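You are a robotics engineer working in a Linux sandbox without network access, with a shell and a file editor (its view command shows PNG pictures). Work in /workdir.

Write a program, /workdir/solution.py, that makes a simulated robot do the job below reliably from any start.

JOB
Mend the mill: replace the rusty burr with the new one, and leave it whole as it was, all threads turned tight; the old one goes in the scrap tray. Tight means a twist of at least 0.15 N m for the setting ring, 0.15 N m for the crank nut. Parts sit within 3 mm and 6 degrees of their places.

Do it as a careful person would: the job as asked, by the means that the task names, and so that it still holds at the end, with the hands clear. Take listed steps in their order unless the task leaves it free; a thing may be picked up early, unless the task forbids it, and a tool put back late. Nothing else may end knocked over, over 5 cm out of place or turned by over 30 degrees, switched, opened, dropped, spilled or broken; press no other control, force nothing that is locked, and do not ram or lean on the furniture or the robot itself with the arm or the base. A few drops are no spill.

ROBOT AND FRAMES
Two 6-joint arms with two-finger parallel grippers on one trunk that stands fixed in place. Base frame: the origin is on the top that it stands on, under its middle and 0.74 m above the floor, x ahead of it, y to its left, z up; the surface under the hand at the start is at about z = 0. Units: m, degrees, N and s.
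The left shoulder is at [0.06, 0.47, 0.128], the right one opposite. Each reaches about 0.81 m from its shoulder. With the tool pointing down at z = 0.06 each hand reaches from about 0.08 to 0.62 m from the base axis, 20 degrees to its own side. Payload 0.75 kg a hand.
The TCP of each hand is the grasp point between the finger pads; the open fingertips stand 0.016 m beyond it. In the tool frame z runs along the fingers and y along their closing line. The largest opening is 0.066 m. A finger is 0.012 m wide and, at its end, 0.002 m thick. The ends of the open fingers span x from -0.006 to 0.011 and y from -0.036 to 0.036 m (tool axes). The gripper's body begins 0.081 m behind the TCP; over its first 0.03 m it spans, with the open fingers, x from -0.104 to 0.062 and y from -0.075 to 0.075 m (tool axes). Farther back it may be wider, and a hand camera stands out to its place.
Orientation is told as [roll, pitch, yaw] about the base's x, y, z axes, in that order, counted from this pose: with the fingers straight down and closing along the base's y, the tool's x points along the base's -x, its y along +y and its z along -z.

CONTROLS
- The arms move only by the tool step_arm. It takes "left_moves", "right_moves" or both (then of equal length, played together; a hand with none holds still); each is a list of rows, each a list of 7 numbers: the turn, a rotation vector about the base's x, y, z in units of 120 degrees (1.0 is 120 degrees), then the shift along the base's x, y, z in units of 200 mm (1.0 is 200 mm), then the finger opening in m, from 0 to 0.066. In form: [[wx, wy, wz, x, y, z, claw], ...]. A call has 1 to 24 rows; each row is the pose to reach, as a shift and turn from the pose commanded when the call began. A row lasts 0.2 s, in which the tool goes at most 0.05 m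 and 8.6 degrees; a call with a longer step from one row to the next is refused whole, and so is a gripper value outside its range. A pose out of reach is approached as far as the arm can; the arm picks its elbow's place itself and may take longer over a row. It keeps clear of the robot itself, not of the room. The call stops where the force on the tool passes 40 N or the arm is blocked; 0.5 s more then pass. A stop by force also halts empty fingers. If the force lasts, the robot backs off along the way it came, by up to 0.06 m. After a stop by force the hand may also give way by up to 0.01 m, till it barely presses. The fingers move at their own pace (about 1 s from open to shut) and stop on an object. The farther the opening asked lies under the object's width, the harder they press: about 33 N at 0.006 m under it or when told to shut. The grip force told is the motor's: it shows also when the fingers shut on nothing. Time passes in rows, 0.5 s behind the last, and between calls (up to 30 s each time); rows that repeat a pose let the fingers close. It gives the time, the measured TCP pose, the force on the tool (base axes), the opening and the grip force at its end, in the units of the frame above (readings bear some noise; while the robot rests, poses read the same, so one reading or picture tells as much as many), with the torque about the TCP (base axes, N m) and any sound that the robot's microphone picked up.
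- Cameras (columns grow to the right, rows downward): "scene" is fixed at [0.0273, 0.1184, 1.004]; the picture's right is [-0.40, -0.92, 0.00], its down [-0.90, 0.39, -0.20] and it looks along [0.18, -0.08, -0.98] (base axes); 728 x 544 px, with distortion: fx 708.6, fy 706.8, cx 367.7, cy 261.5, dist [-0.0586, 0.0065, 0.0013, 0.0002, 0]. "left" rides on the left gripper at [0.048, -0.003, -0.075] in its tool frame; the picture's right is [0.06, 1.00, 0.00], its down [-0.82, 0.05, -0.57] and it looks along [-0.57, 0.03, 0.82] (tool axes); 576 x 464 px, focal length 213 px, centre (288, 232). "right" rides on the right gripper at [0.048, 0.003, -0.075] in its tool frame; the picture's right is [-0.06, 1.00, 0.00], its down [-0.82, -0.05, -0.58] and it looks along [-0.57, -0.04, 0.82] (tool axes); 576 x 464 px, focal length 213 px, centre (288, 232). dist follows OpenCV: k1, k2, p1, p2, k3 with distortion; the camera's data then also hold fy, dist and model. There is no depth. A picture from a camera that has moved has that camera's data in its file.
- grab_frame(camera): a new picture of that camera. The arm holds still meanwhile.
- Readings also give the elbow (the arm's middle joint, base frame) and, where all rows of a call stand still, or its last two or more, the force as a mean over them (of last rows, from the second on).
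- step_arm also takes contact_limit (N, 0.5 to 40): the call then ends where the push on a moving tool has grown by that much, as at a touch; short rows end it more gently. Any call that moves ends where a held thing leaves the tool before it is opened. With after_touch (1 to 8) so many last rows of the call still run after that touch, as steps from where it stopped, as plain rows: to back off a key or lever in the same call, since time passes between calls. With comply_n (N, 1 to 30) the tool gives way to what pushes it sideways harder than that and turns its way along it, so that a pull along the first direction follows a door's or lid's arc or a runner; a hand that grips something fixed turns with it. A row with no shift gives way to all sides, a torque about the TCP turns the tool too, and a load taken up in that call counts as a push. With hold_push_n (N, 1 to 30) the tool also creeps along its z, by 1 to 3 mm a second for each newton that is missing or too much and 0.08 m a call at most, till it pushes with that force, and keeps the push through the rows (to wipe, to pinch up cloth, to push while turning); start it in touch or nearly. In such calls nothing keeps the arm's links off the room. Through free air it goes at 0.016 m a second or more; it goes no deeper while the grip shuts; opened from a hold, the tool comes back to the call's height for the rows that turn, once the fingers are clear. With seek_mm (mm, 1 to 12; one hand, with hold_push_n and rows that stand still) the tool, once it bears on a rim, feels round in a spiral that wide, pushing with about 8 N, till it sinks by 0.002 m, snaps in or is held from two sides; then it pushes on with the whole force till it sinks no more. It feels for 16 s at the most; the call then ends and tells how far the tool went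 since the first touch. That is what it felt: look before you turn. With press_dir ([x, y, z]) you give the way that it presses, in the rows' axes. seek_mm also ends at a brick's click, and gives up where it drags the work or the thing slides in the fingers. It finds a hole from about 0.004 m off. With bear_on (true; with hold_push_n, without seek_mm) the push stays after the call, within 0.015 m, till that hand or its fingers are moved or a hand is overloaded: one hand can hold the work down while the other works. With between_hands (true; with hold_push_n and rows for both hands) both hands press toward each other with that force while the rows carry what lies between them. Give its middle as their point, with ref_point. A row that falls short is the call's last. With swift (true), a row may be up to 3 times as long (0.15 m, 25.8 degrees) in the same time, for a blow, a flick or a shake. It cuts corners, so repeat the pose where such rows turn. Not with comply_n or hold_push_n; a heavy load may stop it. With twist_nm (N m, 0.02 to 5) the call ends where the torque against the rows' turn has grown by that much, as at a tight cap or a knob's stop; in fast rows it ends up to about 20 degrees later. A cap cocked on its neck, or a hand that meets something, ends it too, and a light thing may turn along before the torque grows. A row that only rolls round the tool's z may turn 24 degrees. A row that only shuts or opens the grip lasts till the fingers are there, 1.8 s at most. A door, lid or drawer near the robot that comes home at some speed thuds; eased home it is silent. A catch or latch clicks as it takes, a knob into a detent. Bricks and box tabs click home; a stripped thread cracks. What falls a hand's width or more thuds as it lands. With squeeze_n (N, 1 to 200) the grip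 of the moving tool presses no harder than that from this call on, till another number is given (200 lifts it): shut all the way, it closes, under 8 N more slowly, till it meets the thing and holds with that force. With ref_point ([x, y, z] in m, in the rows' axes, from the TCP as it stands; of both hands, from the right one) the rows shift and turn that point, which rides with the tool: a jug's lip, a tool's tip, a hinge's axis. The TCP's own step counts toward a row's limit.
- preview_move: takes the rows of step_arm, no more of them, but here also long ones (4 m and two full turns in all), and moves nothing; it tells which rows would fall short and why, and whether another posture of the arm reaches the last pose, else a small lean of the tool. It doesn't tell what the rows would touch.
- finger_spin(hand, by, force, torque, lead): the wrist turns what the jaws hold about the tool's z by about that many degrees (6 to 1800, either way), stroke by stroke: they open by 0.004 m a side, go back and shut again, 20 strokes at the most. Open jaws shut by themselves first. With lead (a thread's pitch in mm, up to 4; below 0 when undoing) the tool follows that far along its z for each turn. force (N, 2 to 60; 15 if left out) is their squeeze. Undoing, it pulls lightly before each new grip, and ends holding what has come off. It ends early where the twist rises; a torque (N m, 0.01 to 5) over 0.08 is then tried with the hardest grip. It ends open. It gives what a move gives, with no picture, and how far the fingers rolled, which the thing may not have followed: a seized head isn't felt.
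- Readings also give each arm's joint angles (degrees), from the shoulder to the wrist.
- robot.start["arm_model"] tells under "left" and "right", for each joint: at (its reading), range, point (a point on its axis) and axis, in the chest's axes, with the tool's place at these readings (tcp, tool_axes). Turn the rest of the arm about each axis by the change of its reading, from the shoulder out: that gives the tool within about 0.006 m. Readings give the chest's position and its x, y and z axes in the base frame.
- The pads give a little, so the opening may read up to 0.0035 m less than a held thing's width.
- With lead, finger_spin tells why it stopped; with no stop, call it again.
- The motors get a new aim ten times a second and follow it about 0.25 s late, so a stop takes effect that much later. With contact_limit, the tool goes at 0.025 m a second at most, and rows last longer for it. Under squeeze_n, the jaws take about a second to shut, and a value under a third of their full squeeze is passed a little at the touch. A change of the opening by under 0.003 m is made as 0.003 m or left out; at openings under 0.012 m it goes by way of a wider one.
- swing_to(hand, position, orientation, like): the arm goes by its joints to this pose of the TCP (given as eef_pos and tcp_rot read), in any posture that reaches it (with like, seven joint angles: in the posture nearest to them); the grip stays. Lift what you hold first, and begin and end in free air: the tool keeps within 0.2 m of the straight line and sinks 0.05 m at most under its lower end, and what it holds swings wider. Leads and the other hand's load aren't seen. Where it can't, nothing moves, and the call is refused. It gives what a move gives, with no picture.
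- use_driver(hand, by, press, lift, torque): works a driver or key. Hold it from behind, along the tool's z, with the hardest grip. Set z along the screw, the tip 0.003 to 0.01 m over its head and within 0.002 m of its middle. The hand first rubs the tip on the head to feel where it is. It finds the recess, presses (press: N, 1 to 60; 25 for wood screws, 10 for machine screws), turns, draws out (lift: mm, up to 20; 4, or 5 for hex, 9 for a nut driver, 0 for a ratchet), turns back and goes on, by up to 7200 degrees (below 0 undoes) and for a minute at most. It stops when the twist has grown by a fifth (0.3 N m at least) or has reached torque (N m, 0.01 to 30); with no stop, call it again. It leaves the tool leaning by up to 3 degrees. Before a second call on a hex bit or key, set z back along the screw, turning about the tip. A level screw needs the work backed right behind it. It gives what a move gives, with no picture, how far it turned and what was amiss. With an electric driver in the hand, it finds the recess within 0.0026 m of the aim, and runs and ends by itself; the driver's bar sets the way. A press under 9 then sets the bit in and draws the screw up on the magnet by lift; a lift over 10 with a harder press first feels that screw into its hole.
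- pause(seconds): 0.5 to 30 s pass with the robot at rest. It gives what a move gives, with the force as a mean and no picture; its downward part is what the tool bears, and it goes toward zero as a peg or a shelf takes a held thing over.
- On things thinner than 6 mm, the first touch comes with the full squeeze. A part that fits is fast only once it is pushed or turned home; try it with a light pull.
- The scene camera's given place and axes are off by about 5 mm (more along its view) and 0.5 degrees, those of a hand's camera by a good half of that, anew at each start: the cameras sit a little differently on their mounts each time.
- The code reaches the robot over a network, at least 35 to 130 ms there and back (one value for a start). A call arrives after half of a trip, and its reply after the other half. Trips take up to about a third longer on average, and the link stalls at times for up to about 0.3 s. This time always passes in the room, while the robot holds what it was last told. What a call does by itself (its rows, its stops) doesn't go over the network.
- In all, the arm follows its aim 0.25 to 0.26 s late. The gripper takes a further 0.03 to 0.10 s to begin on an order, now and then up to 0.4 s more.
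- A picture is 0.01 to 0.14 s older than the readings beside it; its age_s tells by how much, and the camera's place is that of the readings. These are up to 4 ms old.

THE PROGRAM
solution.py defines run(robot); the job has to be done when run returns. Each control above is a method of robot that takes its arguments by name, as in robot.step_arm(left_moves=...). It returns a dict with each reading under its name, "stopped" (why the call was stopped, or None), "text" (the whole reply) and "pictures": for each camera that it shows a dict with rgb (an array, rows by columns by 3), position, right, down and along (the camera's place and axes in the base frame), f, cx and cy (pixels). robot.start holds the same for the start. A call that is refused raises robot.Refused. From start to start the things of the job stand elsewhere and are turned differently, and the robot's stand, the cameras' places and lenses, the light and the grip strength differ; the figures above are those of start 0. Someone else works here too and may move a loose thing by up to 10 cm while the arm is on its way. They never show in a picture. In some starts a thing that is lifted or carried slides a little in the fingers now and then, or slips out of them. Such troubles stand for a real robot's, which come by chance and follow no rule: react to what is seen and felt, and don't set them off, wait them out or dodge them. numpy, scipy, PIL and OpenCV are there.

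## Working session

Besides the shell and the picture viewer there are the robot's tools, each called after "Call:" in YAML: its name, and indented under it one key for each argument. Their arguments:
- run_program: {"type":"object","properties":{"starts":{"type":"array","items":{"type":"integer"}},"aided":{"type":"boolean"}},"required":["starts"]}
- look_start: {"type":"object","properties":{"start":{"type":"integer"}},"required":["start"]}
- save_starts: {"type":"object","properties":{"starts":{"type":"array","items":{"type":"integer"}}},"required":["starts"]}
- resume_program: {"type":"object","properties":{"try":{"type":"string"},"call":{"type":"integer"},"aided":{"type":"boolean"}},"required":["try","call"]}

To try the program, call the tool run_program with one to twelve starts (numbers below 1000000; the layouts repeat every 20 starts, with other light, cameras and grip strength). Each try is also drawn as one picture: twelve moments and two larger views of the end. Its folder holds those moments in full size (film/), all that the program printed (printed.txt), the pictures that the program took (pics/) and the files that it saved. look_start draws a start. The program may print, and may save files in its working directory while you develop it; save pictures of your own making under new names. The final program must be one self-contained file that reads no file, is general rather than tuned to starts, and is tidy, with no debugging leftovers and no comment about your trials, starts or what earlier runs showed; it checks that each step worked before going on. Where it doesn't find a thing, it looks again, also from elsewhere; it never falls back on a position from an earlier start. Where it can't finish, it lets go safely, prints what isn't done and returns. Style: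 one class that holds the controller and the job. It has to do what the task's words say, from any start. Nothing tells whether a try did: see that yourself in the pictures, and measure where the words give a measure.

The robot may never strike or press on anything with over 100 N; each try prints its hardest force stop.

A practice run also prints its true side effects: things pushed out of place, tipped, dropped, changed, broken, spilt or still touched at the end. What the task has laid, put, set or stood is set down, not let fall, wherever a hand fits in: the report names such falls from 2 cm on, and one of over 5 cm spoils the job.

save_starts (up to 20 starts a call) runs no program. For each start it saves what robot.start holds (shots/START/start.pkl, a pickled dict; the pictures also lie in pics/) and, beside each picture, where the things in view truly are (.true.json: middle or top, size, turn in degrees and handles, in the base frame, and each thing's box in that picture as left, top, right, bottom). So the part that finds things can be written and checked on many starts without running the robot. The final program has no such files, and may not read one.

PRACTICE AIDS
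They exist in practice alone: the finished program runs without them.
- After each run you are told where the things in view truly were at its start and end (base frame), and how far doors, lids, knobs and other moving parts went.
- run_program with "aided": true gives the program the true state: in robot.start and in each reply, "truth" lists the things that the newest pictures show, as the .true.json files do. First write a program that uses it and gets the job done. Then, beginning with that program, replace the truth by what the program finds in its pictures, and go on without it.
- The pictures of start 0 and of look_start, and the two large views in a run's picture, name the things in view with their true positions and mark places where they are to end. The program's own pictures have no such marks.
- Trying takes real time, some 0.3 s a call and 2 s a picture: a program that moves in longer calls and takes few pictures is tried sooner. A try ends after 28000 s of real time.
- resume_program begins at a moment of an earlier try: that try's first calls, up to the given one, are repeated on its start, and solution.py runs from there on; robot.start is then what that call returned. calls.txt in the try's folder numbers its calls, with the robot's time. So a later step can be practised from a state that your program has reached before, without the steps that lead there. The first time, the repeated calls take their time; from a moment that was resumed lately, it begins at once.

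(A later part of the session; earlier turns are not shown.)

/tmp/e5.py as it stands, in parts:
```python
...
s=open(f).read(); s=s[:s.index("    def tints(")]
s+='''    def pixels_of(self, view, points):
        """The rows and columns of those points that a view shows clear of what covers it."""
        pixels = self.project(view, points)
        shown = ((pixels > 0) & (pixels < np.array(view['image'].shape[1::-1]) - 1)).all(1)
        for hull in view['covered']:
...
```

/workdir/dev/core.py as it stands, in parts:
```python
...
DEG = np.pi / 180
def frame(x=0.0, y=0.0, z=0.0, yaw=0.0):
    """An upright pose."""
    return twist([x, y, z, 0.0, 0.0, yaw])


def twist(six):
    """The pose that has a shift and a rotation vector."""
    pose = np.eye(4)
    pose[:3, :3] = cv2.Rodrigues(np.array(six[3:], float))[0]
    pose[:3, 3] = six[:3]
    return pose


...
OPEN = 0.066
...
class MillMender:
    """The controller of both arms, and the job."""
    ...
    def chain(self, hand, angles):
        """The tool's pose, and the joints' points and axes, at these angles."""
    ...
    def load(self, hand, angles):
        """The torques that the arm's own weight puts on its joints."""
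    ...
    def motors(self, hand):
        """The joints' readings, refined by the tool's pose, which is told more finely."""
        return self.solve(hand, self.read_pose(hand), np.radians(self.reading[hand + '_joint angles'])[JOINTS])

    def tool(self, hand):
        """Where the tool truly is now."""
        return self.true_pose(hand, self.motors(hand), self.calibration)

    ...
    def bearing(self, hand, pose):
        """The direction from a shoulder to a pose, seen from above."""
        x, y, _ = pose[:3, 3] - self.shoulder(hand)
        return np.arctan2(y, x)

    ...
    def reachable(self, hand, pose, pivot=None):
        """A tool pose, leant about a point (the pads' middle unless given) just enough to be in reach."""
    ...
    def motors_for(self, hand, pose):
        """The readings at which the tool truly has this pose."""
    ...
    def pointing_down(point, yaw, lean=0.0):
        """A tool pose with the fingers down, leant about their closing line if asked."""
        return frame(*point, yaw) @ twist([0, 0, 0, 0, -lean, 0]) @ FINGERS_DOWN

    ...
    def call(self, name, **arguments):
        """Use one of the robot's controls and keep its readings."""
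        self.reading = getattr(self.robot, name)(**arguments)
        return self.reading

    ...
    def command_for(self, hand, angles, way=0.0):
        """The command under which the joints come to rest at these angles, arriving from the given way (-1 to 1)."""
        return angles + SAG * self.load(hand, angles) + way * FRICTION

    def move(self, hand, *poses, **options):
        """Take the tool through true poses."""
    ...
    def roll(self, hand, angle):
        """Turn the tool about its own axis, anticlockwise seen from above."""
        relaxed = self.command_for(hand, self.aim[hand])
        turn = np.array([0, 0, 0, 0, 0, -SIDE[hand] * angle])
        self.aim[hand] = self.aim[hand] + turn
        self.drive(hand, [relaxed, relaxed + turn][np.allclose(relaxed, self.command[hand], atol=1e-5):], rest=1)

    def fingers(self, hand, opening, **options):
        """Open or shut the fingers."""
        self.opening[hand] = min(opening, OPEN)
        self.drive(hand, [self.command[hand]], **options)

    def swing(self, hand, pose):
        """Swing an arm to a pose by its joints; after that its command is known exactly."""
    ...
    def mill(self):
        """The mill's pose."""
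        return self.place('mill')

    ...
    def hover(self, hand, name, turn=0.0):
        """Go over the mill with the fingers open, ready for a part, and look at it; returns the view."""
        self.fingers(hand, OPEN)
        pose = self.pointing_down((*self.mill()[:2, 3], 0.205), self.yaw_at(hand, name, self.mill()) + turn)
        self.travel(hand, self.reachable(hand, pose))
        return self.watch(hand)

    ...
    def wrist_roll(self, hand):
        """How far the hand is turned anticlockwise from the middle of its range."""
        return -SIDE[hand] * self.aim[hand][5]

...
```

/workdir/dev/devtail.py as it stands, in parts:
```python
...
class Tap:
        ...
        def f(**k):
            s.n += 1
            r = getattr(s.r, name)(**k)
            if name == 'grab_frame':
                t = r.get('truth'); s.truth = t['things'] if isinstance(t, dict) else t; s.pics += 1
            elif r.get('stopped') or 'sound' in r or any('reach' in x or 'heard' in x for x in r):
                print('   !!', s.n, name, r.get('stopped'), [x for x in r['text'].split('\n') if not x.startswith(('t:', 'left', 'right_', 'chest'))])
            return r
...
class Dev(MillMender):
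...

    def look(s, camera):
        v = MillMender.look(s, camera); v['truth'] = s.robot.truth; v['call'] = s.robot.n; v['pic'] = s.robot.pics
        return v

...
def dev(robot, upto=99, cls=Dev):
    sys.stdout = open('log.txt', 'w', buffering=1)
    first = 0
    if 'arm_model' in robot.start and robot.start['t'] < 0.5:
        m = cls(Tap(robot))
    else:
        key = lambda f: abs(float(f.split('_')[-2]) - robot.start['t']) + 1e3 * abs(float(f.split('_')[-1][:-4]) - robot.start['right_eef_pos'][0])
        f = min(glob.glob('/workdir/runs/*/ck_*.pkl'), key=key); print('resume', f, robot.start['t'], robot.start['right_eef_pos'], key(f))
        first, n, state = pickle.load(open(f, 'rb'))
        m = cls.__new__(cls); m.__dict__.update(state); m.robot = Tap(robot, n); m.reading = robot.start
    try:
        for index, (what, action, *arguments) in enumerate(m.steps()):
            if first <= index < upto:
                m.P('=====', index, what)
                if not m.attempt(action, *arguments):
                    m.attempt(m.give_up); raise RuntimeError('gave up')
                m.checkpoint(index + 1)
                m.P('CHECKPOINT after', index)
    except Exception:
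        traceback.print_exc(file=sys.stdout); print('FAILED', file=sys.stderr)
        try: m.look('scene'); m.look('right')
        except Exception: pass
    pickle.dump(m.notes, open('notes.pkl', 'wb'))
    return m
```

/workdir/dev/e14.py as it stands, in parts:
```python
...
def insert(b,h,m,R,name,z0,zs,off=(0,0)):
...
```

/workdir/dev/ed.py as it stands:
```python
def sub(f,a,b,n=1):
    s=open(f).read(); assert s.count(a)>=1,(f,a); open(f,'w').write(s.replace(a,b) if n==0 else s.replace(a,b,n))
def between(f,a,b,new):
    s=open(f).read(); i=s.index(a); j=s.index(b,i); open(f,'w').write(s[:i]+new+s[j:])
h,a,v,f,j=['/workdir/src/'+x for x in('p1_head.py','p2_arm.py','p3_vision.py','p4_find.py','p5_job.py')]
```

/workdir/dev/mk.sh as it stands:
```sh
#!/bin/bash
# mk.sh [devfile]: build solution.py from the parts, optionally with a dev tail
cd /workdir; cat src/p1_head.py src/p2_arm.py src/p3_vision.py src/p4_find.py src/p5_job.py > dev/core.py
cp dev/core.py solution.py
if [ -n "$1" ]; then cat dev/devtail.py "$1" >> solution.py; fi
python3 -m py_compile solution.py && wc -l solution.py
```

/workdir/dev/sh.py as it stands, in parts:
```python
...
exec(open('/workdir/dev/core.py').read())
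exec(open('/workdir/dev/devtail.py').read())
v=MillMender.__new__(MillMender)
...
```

View /workdir/runs/039_start117/pics/036_scene.png

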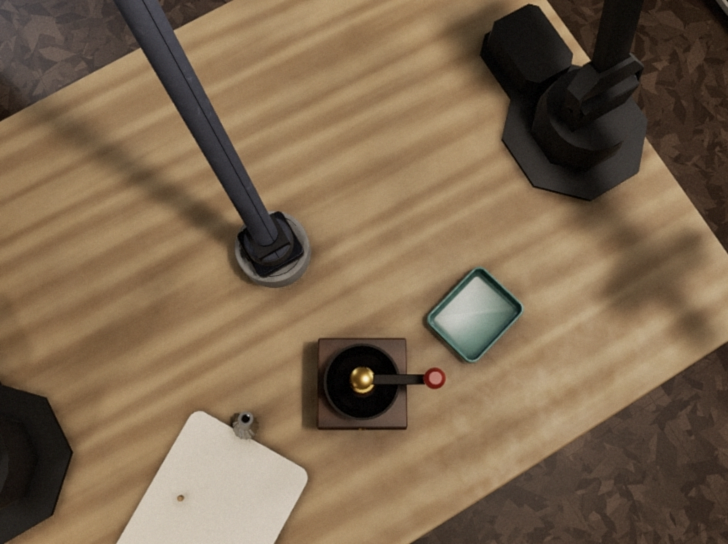

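```bash
cd /workdir; cat > dev/t2.py <<'E'


class X(Dev):
    def unscrew(s, hand, name):
        s.hover(hand, name)
        b = s.bearing(hand, s.mill()); rad = np.array([np.cos(b), np.sin(b), 0])
        P = s.reachable(hand, s.pointing_down((*s.mill()[:2, 3], 0.24), b)); Q = frame(*(-0.04 * rad)) @ P
        goal = s.motors_for(hand, P); rng = np.random.default_rng(0)

        def probe(tag):
            out = []
            for dz in (0.02, -0.02):
                s.move(hand, Q @ frame(z=dz)); s.move(hand, P, rest=3); out.append((s.motors(hand) - goal) / DEG); out.append((s.tool(hand) - P)[:3, 3] * 1e3)
            s.P('PROBE', tag, *out)
            s.move(hand, Q); s.swing(hand, Q)
        probe('first'); probe('after swing'); probe('after swing')
        for k in range(40): s.call('step_arm', right_moves=[[0, 0, 0, *(-rad * 0.00045), OPEN]])
        probe('tiny 3.6 mm in')
        for k in range(40): s.move(hand, Q @ twist(rng.normal(size=6) * [.001, .001, .001, .003, .003, .003]), rest=1)
        probe('random small')
        for k in range(20): s.roll(hand, (150 * DEG if k % 2 else -150 * DEG) - s.wrist_roll(hand))
        probe('rolls')
        s.move(hand, P)
        for k in range(30): s.aim[hand] = s.motors_for(hand, P @ twist(rng.normal(size=6) * [.001, .001, .001, .001, .001, 0])); s.roll(hand, 40 * DEG)
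        probe('far shift and roll')
        s.move(hand, P)
        for k in range(40): s.move(hand, P @ twist(rng.normal(size=6) * [.001, .001, .001, .003, .003, .003]), rest=1)
        probe('far random small')
        for k in range(8): s.fingers(hand, 0.03 if k % 2 == 0 else OPEN)
        probe('fingers')
        for k in range(6):
            s.move(hand, s.pointing_down((0.3, -0.3, 0.24), 2.0 * (-1) ** k)); s.move(hand, Q)
        probe('travel')
        raise ValueError('end')


def run(robot):
    dev(robot, 4, X)
E
dev/mk.sh dev/t2.py
```

```text
1631 solution.py
```

Call:
resume_program:
  try: "039_start110"
  call: 291
  aided: true

```text
start 110: the program ran to its end; ended at 793 s after 258 calls; force stops 0; side effects: none; picture: runs/043_start110/film.png
truly, at the start (base frame, m): spice mill box middle [0.373, -0.006, 0.08], turned 110.0 degrees; new burr middle [0.322, -0.179, 0.029], turned -177.0 degrees; mill crank middle [0.359, 0.033, 0.157], turned 110.0 degrees; setting ring middle [0.373, -0.006, 0.132], turned 110.0 degrees; crank nut middle [0.373, -0.006, 0.161], turned 110.0 degrees; rusty burr middle [0.373, -0.006, 0.091], turned 110.0 degrees; scrap tray top [0.346, 0.182, 0.004], turned 126.0 degrees; scrap tray middle [0.346, 0.182, 0.012], turned 126.0 degrees; mill parts board middle [0.366, -0.291, 0.009], turned 77.0 degrees
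truly, at the end (base frame, m): spice mill box middle [0.373, -0.006, 0.08], turned 111.0 degrees; new burr middle [0.322, -0.179, 0.029], turned -177.0 degrees; mill crank middle [0.331, -0.336, 0.028], turned 25.0 degrees; setting ring middle [0.373, -0.006, 0.132], turned 111.0 degrees; crank nut middle [0.408, -0.381, 0.02], turned -43.0 degrees; rusty burr middle [0.373, -0.006, 0.091], turned 111.0 degrees; scrap tray top [0.346, 0.182, 0.004], turned 126.0 degrees; scrap tray middle [0.346, 0.182, 0.012], turned 126.0 degrees; mill parts board middle [0.366, -0.291, 0.009], turned 77.0 degrees
FAILED
```

```bash
cd /workdir; sed -E 's/  +/ /g; s/\[ /[/g' runs/043_start110/log.txt | grep -v " mill r" | cut -c1-190 | head -44
```

```text
resume /workdir/runs/039_start110/ck_383.2_0.2928.pkl 383.2 [0.2927, -0.3533, 0.0681] 0.09999999999998899
 291 383.2 ===== 3 take off the ring
 299 396.0 PROBE first [0.1 0.6 -1.6 -0.1 0.7 0.2] [0.2 1.2 3.1] [0.1 0.7 -1.9 -0.1 1.1 0.2] [0.2 0.8 2.9]
 305 403.3 PROBE after swing [0.1 -0.4 0.7 -0.1 -0.5 0.2] [-0.7 0.3 0.8] [0.1 -0.5 0.6 -0.1 -0.2 0.2] [-1.0 -0.8 1.4]
 311 410.5 PROBE after swing [0.1 -0.5 0.7 -0.0 -0.3 0.2] [-1.2 -0.6 1.0] [0.1 -0.7 1.0 -0.1 -0.6 0.2] [-1.0 -0.8 1.8]
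 357 452.5 PROBE tiny 3.6 mm in [0.1 -3.1 5.5 -0.1 -2.6 0.2] [-4.4 -5.3 0.2] [0.1 -2.9 5.2 -0.1 -2.5 0.1] [-4.2 -4.5 0.5]
 403 502.8 PROBE random small [0.0 -0.5 0.7 -0.1 -0.4 0.1] [-0.4 -0.7 1.1] [0.0 -0.9 1.4 -0.1 -0.9 0.1] [-0.5 -0.9 1.3]
 429 585.7 PROBE rolls [0.1 0.1 -0.3 -0.1 0.2 -0.1] [-0.1 0.1 0.5] [0.0 -0.3 0.5 -0.1 -0.4 0.1] [-0.2 -0.2 0.7]
 466 668.6 PROBE far shift and roll [0.1 -1.0 1.6 -0.1 -1.1 0.1] [-0.7 -0.5 1.1] [0.0 -0.9 1.6 0.0 -1.1 0.1] [-0.8 -0.5 0.5]
 513 719.6 PROBE far random small [0.1 -0.6 0.9 -0.2 -0.4 0.0] [-0.9 -1.2 1.3] [0.1 -0.5 0.8 -0.2 -0.6 0.1] [-0.5 -0.1 0.9]
 527 739.3 PROBE fingers [0.0 -0.2 0.1 0.0 0.1 0.1] [-0.9 -0.3 1.0] [0.1 -0.7 1.0 -0.1 -0.6 0.1] [-0.8 -0.5 1.3]
 545 790.5 PROBE travel [0.1 -0.2 0.4 0.0 -0.3 0.1] [-0.6 0.2 -0.0] [0.1 -0.1 -0.1 -0.2 -0.0 0.1] [-0.4 0.1 1.6]
Traceback (most recent call last):
 File "solution.py", line 1584, in dev
 if not m.attempt(action, *arguments):
 ~~~~~~~~~^^^^^^^^^^^^^^^^^^^^
 File "solution.py", line 1455, in attempt
 action(*arguments)
 ~~~~~~^^^^^^^^^^^^
 File "solution.py", line 1359, in take_off
 self.unscrew(hand, name)
 ~~~~~~~~~~~~^^^^^^^^^^^^
 File "solution.py", line 1627, in unscrew
 raise ValueError('end')
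ValueError: end
```

```bash
cd /workdir; python3 - <<'E'
exec(open('/workdir/dev/ed.py').read())
d='/workdir/dev/devtail.py'
sub(d,'''    def look(s, camera):''','''    trace = []

    def call(s, name, **k):
        r = MillMender.call(s, name, **k)
        s.pending = name
        return r

    def drive(s, hand, targets, pace=0.035, rest=0, **options):
        try: MillMender.drive(s, hand, targets, pace, rest, **options)
        finally:
            r = s.reading
            s.trace.append(dict(n=s.robot.n, t=r['t'], hand=hand, cmd=s.command[hand].copy(), q=s.motors(hand), F=r[hand + '_contact_force'], T=r[hand + '_torque'],
                                open=s.opening[hand], w=r[hand + '_width'], who=[f.name for f in traceback.extract_stack()[-5:-1]], text=r['text'], keys=list(r)))

    def look(s, camera):''')
sub(d,'''    pickle.dump(m.notes, open('notes.pkl', 'wb'))
    return m''','''    pickle.dump(m.notes, open('notes.pkl', 'wb')); pickle.dump(m.trace, open('trace.pkl', 'wb'))
    return m''')
E
cat > dev/t2.py <<'E'


def run(robot):
    dev(robot, 3)
E
dev/mk.sh dev/t2.py
```

```text
1611 solution.py
```

Call:
resume_program:
  try: "039_start110"
  call: 32
  aided: true

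```text
start 110: the program ran to its end; ended at 313 s after 183 calls; force stops 0; side effects: none; picture: runs/044_start110/film.png
truly, at the start (base frame, m): spice mill box middle [0.373, -0.006, 0.08], turned 110.0 degrees; new burr middle [0.322, -0.179, 0.029], turned -177.0 degrees; mill crank middle [0.359, 0.033, 0.157], turned 110.0 degrees; setting ring middle [0.373, -0.006, 0.132], turned 110.0 degrees; crank nut middle [0.373, -0.006, 0.161], turned 110.0 degrees; rusty burr middle [0.373, -0.006, 0.091], turned 110.0 degrees; scrap tray top [0.346, 0.182, 0.004], turned 126.0 degrees; scrap tray middle [0.346, 0.182, 0.012], turned 126.0 degrees; mill parts board middle [0.366, -0.291, 0.009], turned 77.0 degrees
truly, at the end (base frame, m): spice mill box middle [0.373, -0.006, 0.08], turned 111.0 degrees; new burr middle [0.323, -0.175, 0.029], turned -178.0 degrees; mill crank middle [0.328, -0.334, 0.028], turned 24.0 degrees; setting ring middle [0.373, -0.006, 0.132], turned 111.0 degrees; crank nut middle [0.406, -0.378, 0.02], turned -43.0 degrees; rusty burr middle [0.373, -0.006, 0.091], turned 111.0 degrees; scrap tray top [0.346, 0.182, 0.004], turned 126.0 degrees; mill parts board middle [0.365, -0.288, 0.009], turned 76.0 degrees; scrap tray middle [0.346, 0.182, 0.012], turned 126.0 degrees
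recover at call 168
```

```bash
cd /workdir; grep -B3 Trouble runs/044_start110/log.txt | cut -c1-250; cat > dev/tr.py <<'E'
import sys,pickle,numpy as np
sys.path.insert(0,'/workdir/dev'); from core import *
np.set_printoptions(precision=2,suppress=True,linewidth=250,sign=' ',floatmode='fixed')
run=sys.argv[1]; tr=pickle.load(open(f'/workdir/runs/{run}/trace.pkl','rb'))
import glob
st=pickle.load(open(glob.glob(f'/workdir/runs/{run}/ck_*.pkl')[0],'rb'))[2]
m=MillMender.__new__(MillMender); m.__dict__.update(st)
X=[];Y=[]
for e in tr:
    pose,pts,ax=m.chain(e['hand'],e['q'])
    tau=-(np.cross(ax,pose[:3,3]-pts)@np.array(e['F'])+ax@np.array(e['T']))
    e['tau']=tau; e['lag']=(e['cmd']-m.command_for(e['hand'],e['q']))/DEG; e['pose']=pose
    X.append(e['lag']);Y.append(tau)
X=np.array(X);Y=np.array(Y)
if __name__=='__main__':
  for e in tr: print(e['n'],'/'.join(e['who'][-2:]).ljust(24),'lag',e['lag'][:5],'tau',e['tau'][:5],'el %.0f'%(e['q'][2]/DEG), [k for k in e['keys'] if not k.startswith(('left','right_','chest','t','stopped','pictures'))])
E
python3 dev/tr.py 044_start110 | cut -c1-200 | sed -E "s/\[.right joints allow a turn about the tool's z of.\]//" | head -170
```

```text
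 165  239.1 mill r q0.95 at [380.1  -8.1  -0.2] y110.3 t0.0 err [ 7.1 -2.1 -0.2] ey-0.7 T0 surprise 0.35
 165  239.1 held nut r q0.82 at [378.7  -8.1 168.3] y-148.2 t2.5 err [ 6.7 -1.1  1.3] rel [-0.6  1.0  1.3] T3 change [ 0.7 -0.2  1.2  0.2  0.3  0.1]
   !! 168 step_arm stopped in row 7 (right hand): the held thing left the tool; the commanded pose is now the measured one ["right joints allow a turn about the tool's z of: [170.0, -170.0]", 'heard: thud', 'stopped in row 7 (right hand): the held th
Trouble: the right arm stopped: stopped in row 7 (right hand): the held thing left the tool; the commanded pose is now the measured one
33 hover/fingers            lag [-0.25 -0.53 -0.26  0.07  0.16] tau [ 0.11 -0.68 -0.51 -0.01  0.25] el 100 
34 travel/move              lag [-0.11  1.30 -1.35  0.02  0.72] tau [-0.13 -1.84 -2.63 -0.05 -2.04] el 34 
36 release/ease             lag [-0.03  0.04 -0.25  0.10  0.22] tau [-0.44  1.11  1.99 -0.20  1.71] el 35 
37 release/fingers          lag [-0.02  0.05 -0.27  0.21  0.23] tau [-0.43  0.34  0.99 -0.23  1.00] el 35 
38 grip_thread/move         lag [-0.18  0.80 -0.30  0.08  0.03] tau [ 0.23 -1.21 -2.03  0.11 -1.73] el 33 
39 grip_thread/roll         lag [-0.08 -0.02  0.38 -0.02 -0.15] tau [-0.16  0.08 -0.04 -0.03 -0.11] el 33 
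41 settle/settle            lag [-0.18  0.05  0.26  0.18 -0.03] tau [ 0.04 -0.23 -0.23 -0.02 -0.11] el 33 
42 shut_on/fingers          lag [-0.15  0.18  0.03  0.14  0.16] tau [-0.01  0.36 -0.15  0.07 -0.39] el 34 
43 turn_thread/roll         lag [ 0.05  0.24  1.04 -0.17 -0.68] tau [ 0.22  4.46  2.95 -0.26  0.55] el 36 
44 turn_thread/roll         lag [ 0.08  0.65  0.23 -0.22 -0.05] tau [ 0.23  3.12  2.31 -0.28  0.60] el 36 
45 turn_thread/roll         lag [ 0.07  0.64  0.22 -0.20 -0.05] tau [ 0.40  3.38  2.53 -0.10  0.65] el 36 
46 turn_thread/roll         lag [ 0.06  0.55  0.40 -0.18 -0.19] tau [ 0.47  4.34  2.96 -0.05  0.57] el 36 
47 shut_on/fingers          lag [ 0.06  0.70  0.09 -0.18  0.06] tau [ 0.16  3.91  2.80 -0.06  0.77] el 37 
48 turn_thread/roll         lag [-0.00  0.04 -0.20  0.02  0.12] tau [-0.38  1.13  1.37 -0.21  0.94] el 37 
49 turn_thread/roll         lag [ 0.03  0.06 -0.17 -0.06  0.11] tau [-0.31 -2.48 -2.06 -0.03 -0.88] el 36 
50 turn_thread/roll         lag [ 0.02  0.05 -0.11 -0.06  0.09] tau [-0.63 -2.83 -2.45 -0.29 -1.09] el 36 
51 turn_thread/roll         lag [ 0.00  0.02 -0.07  0.03  0.05] tau [ 0.15 -0.09  0.92 -0.11  1.07] el 36 
52 turn_thread/roll         lag [ 0.03  0.07 -0.17 -0.06  0.15] tau [ 0.00 -0.34  0.61  0.00  0.89] el 37 
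53 turn_thread/roll         lag [-0.03 -0.02 -0.03  0.04  0.07] tau [-0.20 -0.47  0.17 -0.08  0.56] el 36 
54 turn_thread/roll         lag [ 0.04  0.14 -0.25 -0.04  0.19] tau [ 0.13 -4.02 -3.38  0.09 -1.44] el 37 
55 release/ease             lag [-0.03 -0.05  0.10  0.09 -0.09] tau [ 0.11  0.33  1.31 -0.05  1.32] el 36 
56 release/fingers          lag [-0.04 -0.09  0.16  0.18 -0.15] tau [ 0.67  1.01  1.56  0.19  1.19] el 36 
57 grip_thread/move         lag [ 0.16  1.09 -0.72 -0.08  0.35] tau [ 0.39 -1.61 -2.58  0.16 -2.16] el 34 
58 grip_thread/roll         lag [ 0.06  0.32  0.28  0.05  0.07] tau [-0.04  1.15  1.49  0.04  1.08] el 33 
60 settle/settle            lag [ 0.15  0.90  0.03  0.03  0.09] tau [ 0.02  1.81  1.40  0.03  0.48] el 34 
61 settle/settle            lag [ 0.14  1.02 -0.57  0.04  0.53] tau [ 0.19 -0.35 -1.09  0.10 -1.08] el 34 
62 settle/settle            lag [ 0.03  0.64  0.22  0.10 -0.20] tau [ 0.02 -1.21 -2.41  0.08 -2.23] el 33 
63 settle/settle            lag [ 0.03 -0.43  0.06  0.03  0.09] tau [ 0.36  0.97  1.93  0.12  1.81] el 34 
64 shut_on/fingers          lag [ 0.04 -0.38  0.01  0.04  0.11] tau [-0.02  0.39  2.11  0.08  2.36] el 34 
65 turn_thread/roll         lag [-0.02  0.17 -0.33  0.05  0.26] tau [-0.09 -0.16  0.98 -0.02  1.27] el 34 
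66 turn_thread/roll         lag [ 0.03  0.09 -0.23 -0.09  0.18] tau [-0.26 -0.17  0.42 -0.16  0.65] el 35 
67 turn_thread/roll         lag [-0.00  0.19 -0.41  0.02  0.30] tau [-0.58  0.60  1.45 -0.29  1.41] el 35 
68 turn_thread/roll         lag [-0.01  0.49 -1.04  0.01  0.78] tau [-0.04  3.03  3.13 -0.01  1.79] el 36 
69 turn_thread/roll         lag [ 0.02  0.14 -0.40 -0.04  0.32] tau [-0.34  0.32  0.55 -0.22  0.44] el 36 
70 turn_thread/roll         lag [ 0.01  0.06 -0.29 -0.02  0.23] tau [ 0.01  0.05  0.48 -0.04  0.54] el 36 
71 turn_thread/roll         lag [ 0.00  0.07 -0.30  0.01  0.26] tau [ 0.16 -0.45  0.13 -0.00  0.41] el 36 
72 turn_thread/roll         lag [-0.03  0.31 -0.79  0.04  0.62] tau [ 0.10  0.17 -0.26  0.10 -0.36] el 36 
73 release/ease             lag [ 0.00 -0.00  0.00 -0.01 -0.00] tau [ 0.07  1.01  1.63 -0.05  1.27] el 36 
74 release/fingers          lag [ 0.00 -0.09  0.17  0.08 -0.12] tau [ 0.06  0.78  1.54 -0.01  1.32] el 36 
75 grip_thread/move         lag [ 0.09  1.35 -1.29  0.08  0.92] tau [-0.26 -1.18 -1.98 -0.09 -1.63] el 35 
76 grip_thread/roll         lag [ 0.02  0.36  0.03 -0.02 -0.06] tau [ 0.11 -1.12 -2.07  0.02 -1.83] el 34 
78 settle/settle            lag [ 0.10  0.81  0.28  0.02  0.06] tau [-0.27 -0.26 -0.63 -0.15 -0.59] el 34 
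79 settle/settle            lag [ 0.01  0.94 -0.05  0.00  0.20] tau [-0.18  1.28  1.07 -0.11  0.43] el 34 
80 shut_on/fingers          lag [ 0.05  1.02 -0.28 -0.02  0.36] tau [-0.03  3.15  1.93 -0.00  0.27] el 34 
81 turn_thread/roll         lag [ 0.07  0.12 -0.29 -0.07  0.31] tau [-0.01 -0.91  0.36 -0.11  0.97] el 35 
82 turn_thread/roll         lag [-0.01 -0.02 -0.03  0.11  0.17] tau [-0.26 -0.66  0.72 -0.14  1.24] el 35 
83 turn_thread/roll         lag [-0.04  0.03 -0.08  0.00  0.23] tau [-0.27  0.07  1.24 -0.20  1.48] el 35 
84 turn_thread/roll         lag [-0.05  0.10 -0.20 -0.03  0.21] tau [-0.13 -1.78 -1.49 -0.16 -0.66] el 35 
85 turn_thread/roll         lag [ 0.01  0.05 -0.05 -0.09 -0.04] tau [ 0.20 -2.54 -2.03  0.00 -0.82] el 35 
86 turn_thread/roll         lag [-0.01  0.00  0.03 -0.02 -0.14] tau [-0.92 -2.61 -2.35 -0.40 -1.21] el 35 
87 turn_thread/roll         lag [ 0.00 -0.05  0.05 -0.01 -0.15] tau [-0.06  1.94  2.27 -0.00  1.49] el 35 
88 turn_thread/roll         lag [ 0.02 -0.23  0.40  0.07 -0.39] tau [ 0.15 -5.02 -4.42  0.08 -2.17] el 34 
89 release/ease             lag [ 0.01  0.04 -0.07 -0.01  0.03] tau [ 0.14  0.02  0.47  0.06  0.52] el 34 
90 release/fingers          lag [ 0.01 -0.02  0.05  0.09 -0.06] tau [-0.02 -0.89 -0.75 -0.01 -0.34] el 34 
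91 grip_thread/move         lag [ 0.03  0.30 -0.49  0.06  0.26] tau [-0.11 -1.72 -2.03  0.01 -1.36] el 34 
92 grip_thread/roll         lag [ 0.01  0.13 -0.48 -0.03  0.37] tau [-0.08  0.00  0.43  0.02  0.53] el 34 
94 settle/settle            lag [ 0.03  1.04 -0.49 -0.09  0.31] tau [-0.17  0.38 -0.03 -0.07 -0.33] el 34 
95 settle/settle            lag [ 0.15  1.17 -0.67 -0.26  0.45] tau [-0.03 -0.33 -1.18 -0.01 -1.27] el 34 
96 settle/settle            lag [ 0.16  1.23 -0.70 -0.30  0.52] tau [ 0.26 -0.56 -1.40  0.10 -1.41] el 34 
97 settle/settle            lag [ 0.06  0.55  0.14 -0.09 -0.18] tau [ 0.21  0.55  0.40  0.04  0.10] el 33 
98 settle/settle            lag [ 0.07 -0.75  0.10  0.23  0.01] tau [ 0.18 -0.56  0.27  0.10  0.78] el 33 
99 settle/settle            lag [ 0.08 -0.74  0.03  0.31 -0.10] tau [-0.01 -1.63 -0.98  0.04 -0.09] el 33 
100 settle/settle            lag [ 0.09 -0.85 -0.10 -0.07 -0.38] tau [-0.00 -1.04 -0.03  0.03  0.61] el 33 
101 settle/settle            lag [ 0.09 -0.74  0.17  0.02 -0.11] tau [-0.14 -0.81 -0.33 -0.10  0.17] el 33 
102 shut_on/fingers          lag [ 0.04 -0.52 -0.16  0.08  0.14] tau [-0.16 -1.01  0.79 -0.13  1.63] el 34 
103 turn_thread/roll         lag [ 0.01 -0.02  0.06 -0.02  0.02] tau [-0.59 -0.04 -0.14 -0.22 -0.13] el 34 
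104 turn_thread/roll         lag [-0.02  0.15 -0.28 -0.02  0.17] tau [-0.32  0.19 -0.15 -0.19 -0.30] el 34 
105 turn_thread/roll         lag [-0.01  0.09 -0.23  0.05  0.13] tau [ 0.01  1.03  1.28 -0.00  0.93] el 34 
106 turn_thread/roll         lag [ 0.01  0.20 -0.42 -0.00  0.31] tau [ 0.31 -0.12  0.20  0.03  0.36] el 34 
107 turn_thread/roll         lag [ 0.02 -0.05  0.03  0.02 -0.02] tau [ 0.00  1.70  2.36 -0.22  1.74] el 34 
108 turn_thread/roll         lag [ 0.01  0.12 -0.30 -0.02  0.25] tau [ 0.01 -0.51 -0.06 -0.02  0.24] el 34 
109 turn_thread/roll         lag [ 0.00  0.05 -0.18 -0.02  0.20] tau [-0.18 -0.08  0.03 -0.07  0.11] el 34 
110 turn_thread/roll         lag [-0.03  0.02 -0.07  0.05  0.06] tau [-0.36 -0.45 -0.91 -0.01 -0.83] el 34 
111 release/ease             lag [ 0.00 -0.00  0.00 -0.01 -0.00] tau [-0.20  0.67  1.46 -0.17  1.34] el 34 
112 release/fingers          lag [-0.02  0.12 -0.23  0.13  0.17] tau [-0.21  0.86  1.35 -0.11  1.07] el 34 
113 grip_thread/move         lag [-0.12  0.91 -1.01  0.23  0.77] tau [ 0.19 -0.96 -1.16  0.14 -0.81] el 34 
114 grip_thread/roll         lag [-0.06  0.49 -0.17  0.02  0.27] tau [-0.14  0.48  0.70 -0.09  0.54] el 33 
116 settle/settle            lag [-0.16  0.56  1.16  0.02 -0.69] tau [ 0.08  0.37 -0.12  0.01 -0.40] el 33 
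117 settle/settle            lag [-0.10  0.03  0.41  0.07 -0.21] tau [ 0.54  0.30  0.69  0.22  0.65] el 34 
118 settle/settle            lag [ 0.04  0.20 -0.02  0.01  0.21] tau [ 0.73  1.18  1.97  0.31  1.63] el 34 
119 shut_on/fingers          lag [ 0.01  0.23 -0.05  0.01  0.21] tau [ 0.09 -0.02 -0.19  0.01 -0.20] el 34 
120 turn_thread/roll         lag [ 0.01  0.11 -0.23  0.02  0.21] tau [ 0.30  0.23  0.34  0.12  0.30] el 35 
121 turn_thread/roll         lag [-0.01  0.20 -0.42  0.04  0.37] tau [-0.03  0.44  1.24 -0.08  1.19] el 35 
122 turn_thread/roll         lag [-0.02  0.04 -0.13 -0.01  0.13] tau [-0.31 -0.09  0.58 -0.13  0.78] el 35 
123 turn_thread/roll         lag [ 0.02  0.09 -0.20 -0.08  0.14] tau [ 0.30 -0.27  0.18  0.04  0.44] el 35 
124 turn_thread/roll         lag [-0.02  0.32 -0.64  0.03  0.49] tau [ 0.21  2.62  2.93 -0.03  1.80] el 36 
125 turn_thread/roll         lag [ 0.01  0.20 -0.43 -0.05  0.32] tau [-0.04  0.30  0.46 -0.06  0.36] el 36 
126 turn_thread/roll         lag [ 0.02  0.00 -0.08 -0.04  0.03] tau [-0.44  0.20  0.10 -0.24  0.04] el 36 
127 turn_thread/roll         lag [-0.02  0.10 -0.31  0.08  0.21] tau [ 0.03  0.08 -0.18  0.05 -0.21] el 36 
128 release/ease             lag [ 0.00  0.01 -0.03 -0.01  0.02] tau [-0.01  0.95  1.56 -0.09  1.23] el 36 
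129 release/fingers          lag [-0.01  0.10 -0.20  0.13  0.16] tau [ 0.23  0.97  1.59  0.03  1.27] el 36 
130 grip_thread/move         lag [ 0.02  1.32 -1.25  0.11  0.70] tau [ 0.45 -1.21 -2.40  0.19 -2.15] el 35 
131 grip_thread/roll         lag [-0.01  0.43  0.47  0.14 -0.29] tau [-0.90 -1.54 -2.52 -0.28 -2.14] el 33 
133 settle/settle            lag [ 0.04  1.04 -0.53  0.14  0.53] tau [ 0.26 -0.61 -1.50  0.14 -1.43] el 35 
134 shut_on/fingers          lag [ 0.13  1.18 -1.00 -0.06  0.78] tau [-0.15  5.01  3.80 -0.09  1.35] el 35 
135 turn_thread/roll         lag [ 0.06  0.07 -0.18 -0.04  0.20] tau [ 0.32 -1.38 -0.27  0.02  0.51] el 35 
136 turn_thread/roll         lag [-0.01  0.03 -0.10  0.05  0.24] tau [ 0.13 -0.76  0.39  0.01  0.91] el 35 
137 turn_thread/roll         lag [-0.02  0.16 -0.28 -0.04  0.33] tau [ 0.04 -1.32 -0.06  0.00  0.72] el 35 
138 turn_thread/roll         lag [-0.04  0.09 -0.18 -0.04  0.19] tau [ 0.35 -0.15  0.29 -0.01  0.48] el 36 
139 turn_thread/roll         lag [-0.02 -0.01  0.06 -0.10 -0.05] tau [-0.22 -2.25 -2.09 -0.20 -1.09] el 35 
140 turn_thread/roll         lag [-0.03 -0.01  0.07 -0.02 -0.15] tau [-0.25 -2.10 -1.95 -0.10 -0.96] el 35 
141 turn_thread/roll         lag [ 0.01 -0.09  0.18  0.01 -0.33] tau [ 0.48  1.09  0.88  0.14  0.35] el 35 
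142 turn_thread/roll         lag [ 0.05  0.14 -0.30  0.04  0.12] tau [ 0.24  0.36  1.09  0.02  1.06] el 36 
143 release/ease             lag [-0.00 -0.00  0.00  0.00  0.00] tau [-0.31  0.79  1.43 -0.19  1.20] el 36 
144 release/fingers          lag [ 0.00 -0.06  0.11  0.09 -0.09] tau [-0.02  0.77  1.47 -0.07  1.27] el 35 
145 grip_thread/move         lag [ 0.20  0.93 -0.46 -0.11  0.21] tau [-0.14 -1.02 -2.40 -0.03 -2.32] el 34 
146 grip_thread/roll         lag [ 0.10  0.10  0.00  0.03  0.15] tau [ 0.27  0.58  1.09  0.05  1.02] el 34 
148 settle/settle            lag [ 0.21  0.78  0.04 -0.10 -0.00] tau [-0.39  0.51  0.39 -0.10  0.08] el 33 
149 settle/settle            lag [ 0.19  0.71  0.09 -0.09 -0.32] tau [ 0.81  0.06 -0.35  0.23 -0.55] el 33 
150 settle/settle            lag [ 0.19  0.02  0.63  0.18 -0.59] tau [-0.35 -1.99 -2.49 -0.09 -1.79] el 33 
151 shut_on/fingers          lag [ 0.24  0.16  0.38 -0.02 -0.01] tau [ 0.34  1.76  2.06  0.12  1.39] el 33 
152 turn_thread/roll         lag [-0.06 -0.11  0.21 -0.02 -0.19] tau [-0.56 -5.09 -4.35 -0.18 -2.10] el 33 
153 turn_thread/roll         lag [ 0.02 -0.08  0.21 -0.04 -0.32] tau [-0.41 -4.21 -3.91 -0.18 -2.11] el 33 
154 turn_thread/roll         lag [ 0.04  0.15 -0.23 -0.04 -0.01] tau [ 0.36 -1.04 -0.90  0.12 -0.40] el 33 
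155 turn_thread/roll         lag [ 0.06 -0.08  0.15  0.04 -0.16] tau [-0.16 -3.16 -2.22 -0.12 -0.64] el 33 
156 turn_thread/roll         lag [-0.01 -0.09  0.20  0.09 -0.21] tau [ 0.22 -4.62 -4.21  0.01 -2.25] el 33 
157 turn_thread/roll         lag [ 0.05  0.01  0.03 -0.08  0.03] tau [ 0.20 -2.97 -2.10  0.04 -0.67] el 33 
158 turn_thread/roll         lag [ 0.02 -0.06  0.09  0.03  0.23] tau [-0.30 -0.60  0.78 -0.16  1.37] el 33 
159 turn_thread/roll         lag [-0.03 -0.01 -0.01  0.09  0.21] tau [ 0.55 -0.76 -0.41  0.20  0.04] el 33 
160 shut_on/fingers          lag [-0.08 -0.18  1.15  0.13 -0.68] tau [-0.41 -0.82 -1.04 -0.11 -0.74] el 32 
161 comes_free/ease          lag [-0.07  0.53 -0.18  0.13 -0.07] tau [-0.10 -1.90 -2.69 -0.00 -2.19] el 32 
163 slide/move               lag [ 0.09 -1.50  1.35 -0.22 -0.78] tau [ 0.01  0.21  1.66 -0.04  2.01] el 32 
164 slide/move               lag [ 0.01 -1.33  1.06 -0.27 -0.63] tau [ 0.22  0.64  2.37  0.07  2.56] el 33 
166 rise/move                lag [ 0.08 -1.06  0.65 -0.08 -0.42] tau [-0.37  1.12  2.36 -0.13  2.24] el 33 
168 travel/move              lag [ 0.00  0.76  0.50  0.00 -0.05] tau [ 0.03  0.33  0.30  0.03 -0.01] el 104 ["right joints allow a turn about the tool's z of", 'heard']
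169 recover/fingers          lag [ 0.01  0.60  0.57 -0.10 -0.06] tau [-0.14 -0.52 -0.72 -0.12 -0.16] el 104 
170 rise/move                lag [ 0.01  0.10  0.51  0.10  0.11] tau [-0.17 -0.61 -1.11 -0.09 -0.31] el 83 
175 inspect/fingers          lag [ 0.04 -0.46  0.40 -0.05 -0.05] tau [-0.23  0.19  0.82 -0.14  0.45] el 100 
176 travel/move              lag [ 0.15  0.60  0.58 -0.00 -0.16] tau [-0.05  0.66  0.82  0.02  0.10] el 107 
178 inspect/move             lag [-0.02  0.64  0.52 -0.07 -0.19] tau [ 0.12  0.80  0.93 -0.00  0.09] el 110 
180 dev/checkpoint           lag [-0.01  0.65  0.44 -0.07 -0.13] tau [ 0.04  0.83  0.64 -0.01 -0.08] el 110 
181 hover/fingers            lag [-0.02  0.65  0.40 -0.07 -0.08] tau [ 0.08  0.55  0.58 -0.01  0.00] el 110 
182 rise/move                lag [ 0.07 -0.37 -0.41 -0.01  0.11] tau [ 0.27 -0.68 -0.73  0.17  0.02] el 88 
183 travel/move              lag [-0.17  0.90 -0.39  0.09  0.30] tau [ 0.33 -1.64 -2.32  0.12 -1.80] el 34 
185 grip_in_mill/fingers     lag [-0.06  0.21 -0.01  0.04  0.16] tau [-0.20  1.02  1.68 -0.11  1.41] el 33 
186 grip_in_mill/move        lag [ 0.01  0.70  0.59  0.56 -0.06] tau [ 0.13  0.32  0.13  0.05 -0.06] el 34 
187 settle/settle            lag [ 0.22  0.50  0.44  0.18 -0.22] tau [ 0.11 -0.59 -1.44  0.21 -1.44] el 34 
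188 settle/settle            lag [ 0.22 -0.63 -0.20  0.07  0.29] tau [ 1.22  0.63  1.92  0.23  1.99] el 35 
189 grip_in_mill/move        lag [ 0.05 -0.68 -0.01 -0.08  0.32] tau [ 0.65  0.54  2.69 -0.06  2.56] el 45 
191 settle/settle            lag [ 0.14 -0.57 -0.54 -0.19  0.66] tau [ 0.49 -0.89  0.31  0.13  0.94] el 45 
192 settle/settle            lag [ 0.15  0.12 -0.43 -0.05  0.35] tau [-0.05  0.03  0.81 -0.15  0.79] el 45 
193 shut_on/fingers          lag [ 0.12  0.16 -0.46  0.08  0.39] tau [-0.26  0.18 -0.31 -0.13 -0.42] el 45 
194 slide/move               lag [-0.20 -0.97  0.27  0.32 -0.12] tau [ 0.28  0.21  2.34 -0.10  2.19] el 51 
195 slide/move               lag [-0.14 -0.85 -0.24  0.16  0.02] tau [-0.08 -1.60 -1.20  0.22 -0.26] el 49 
196 slide/move               lag [-0.08 -0.09 -0.90  0.06  0.66] tau [ 0.07 -1.66 -1.18  0.25 -0.25] el 48 
197 slide/move               lag [-0.04  0.82 -0.62  0.04  0.38] tau [-0.92 -1.19 -2.46  0.09 -1.96] el 46 
198 slide/move               lag [ 0.04  0.79 -0.63 -0.06  0.36] tau [-0.58 -1.40 -2.39  0.18 -1.79] el 44 
200 rise/move                lag [-0.11 -0.55 -1.09  0.46  0.57] tau [ 0.15 -0.87  0.48  0.13  1.17] el 35 
201 travel/move              lag [-0.05  0.43  0.41 -0.20 -0.20] tau [-0.13  0.31  0.66 -0.07  0.13] el 145 
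203 put_down/move            lag [ 0.14  0.32  0.36 -0.58  0.23] tau [-0.15  0.38  0.82 -0.04  0.18] el 151 
204 slide/move               lag [ 0.19  0.32  0.42 -0.64  0.17] tau [-0.15  0.48  0.73 -0.08  0.08] el 151 
205 slide/move               lag [ 0.18  0.28  0.27 -0.58  0.26] tau [ 0.31  0.52  0.65  0.07  0.08] el 151 
206 slide/move               lag [ 0.18  0.39  0.40 -0.59 -0.15] tau [-0.09  0.63  0.81 -0.07  0.10] el 151 
207 slide/move               lag [ 0.17  0.45  0.30 -0.62  0.16] tau [ 0.10  0.78  1.15 -0.02  0.23] el 151 
208 slide/move               lag [-0.10  0.35  0.52  0.60 -0.23] tau [ 0.13  1.24  1.22 -0.06  0.07] el 151 
209 slide/move               lag [-0.03  0.54  0.67 -0.09 -0.18] tau [ 0.08  2.48  1.48  0.00 -0.15] el 151 
210 slide/move               lag [-0.15  0.87  0.77  0.74 -0.28] tau [ 0.04  2.97  1.87 -0.06 -0.09] el 151 
211 release/ease             lag [-0.14 -0.00 -0.03  0.47  0.14] tau [ 0.07  0.70  0.30 -0.08 -0.09] el 151 
212 release/fingers          lag [-0.17  0.02 -0.06  1.10  0.14] tau [ 0.35 -0.04  0.14  0.06  0.04] el 151 
213 rise/move                lag [ 0.01 -0.58 -0.39  0.14  0.31] tau [ 0.08 -1.01 -1.15  0.09 -0.12] el 148 
215 dev/checkpoint           lag [-0.00 -0.58 -0.22  0.09  0.15] tau [ 0.14 -0.61 -0.61  0.15  0.02] el 147 
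```

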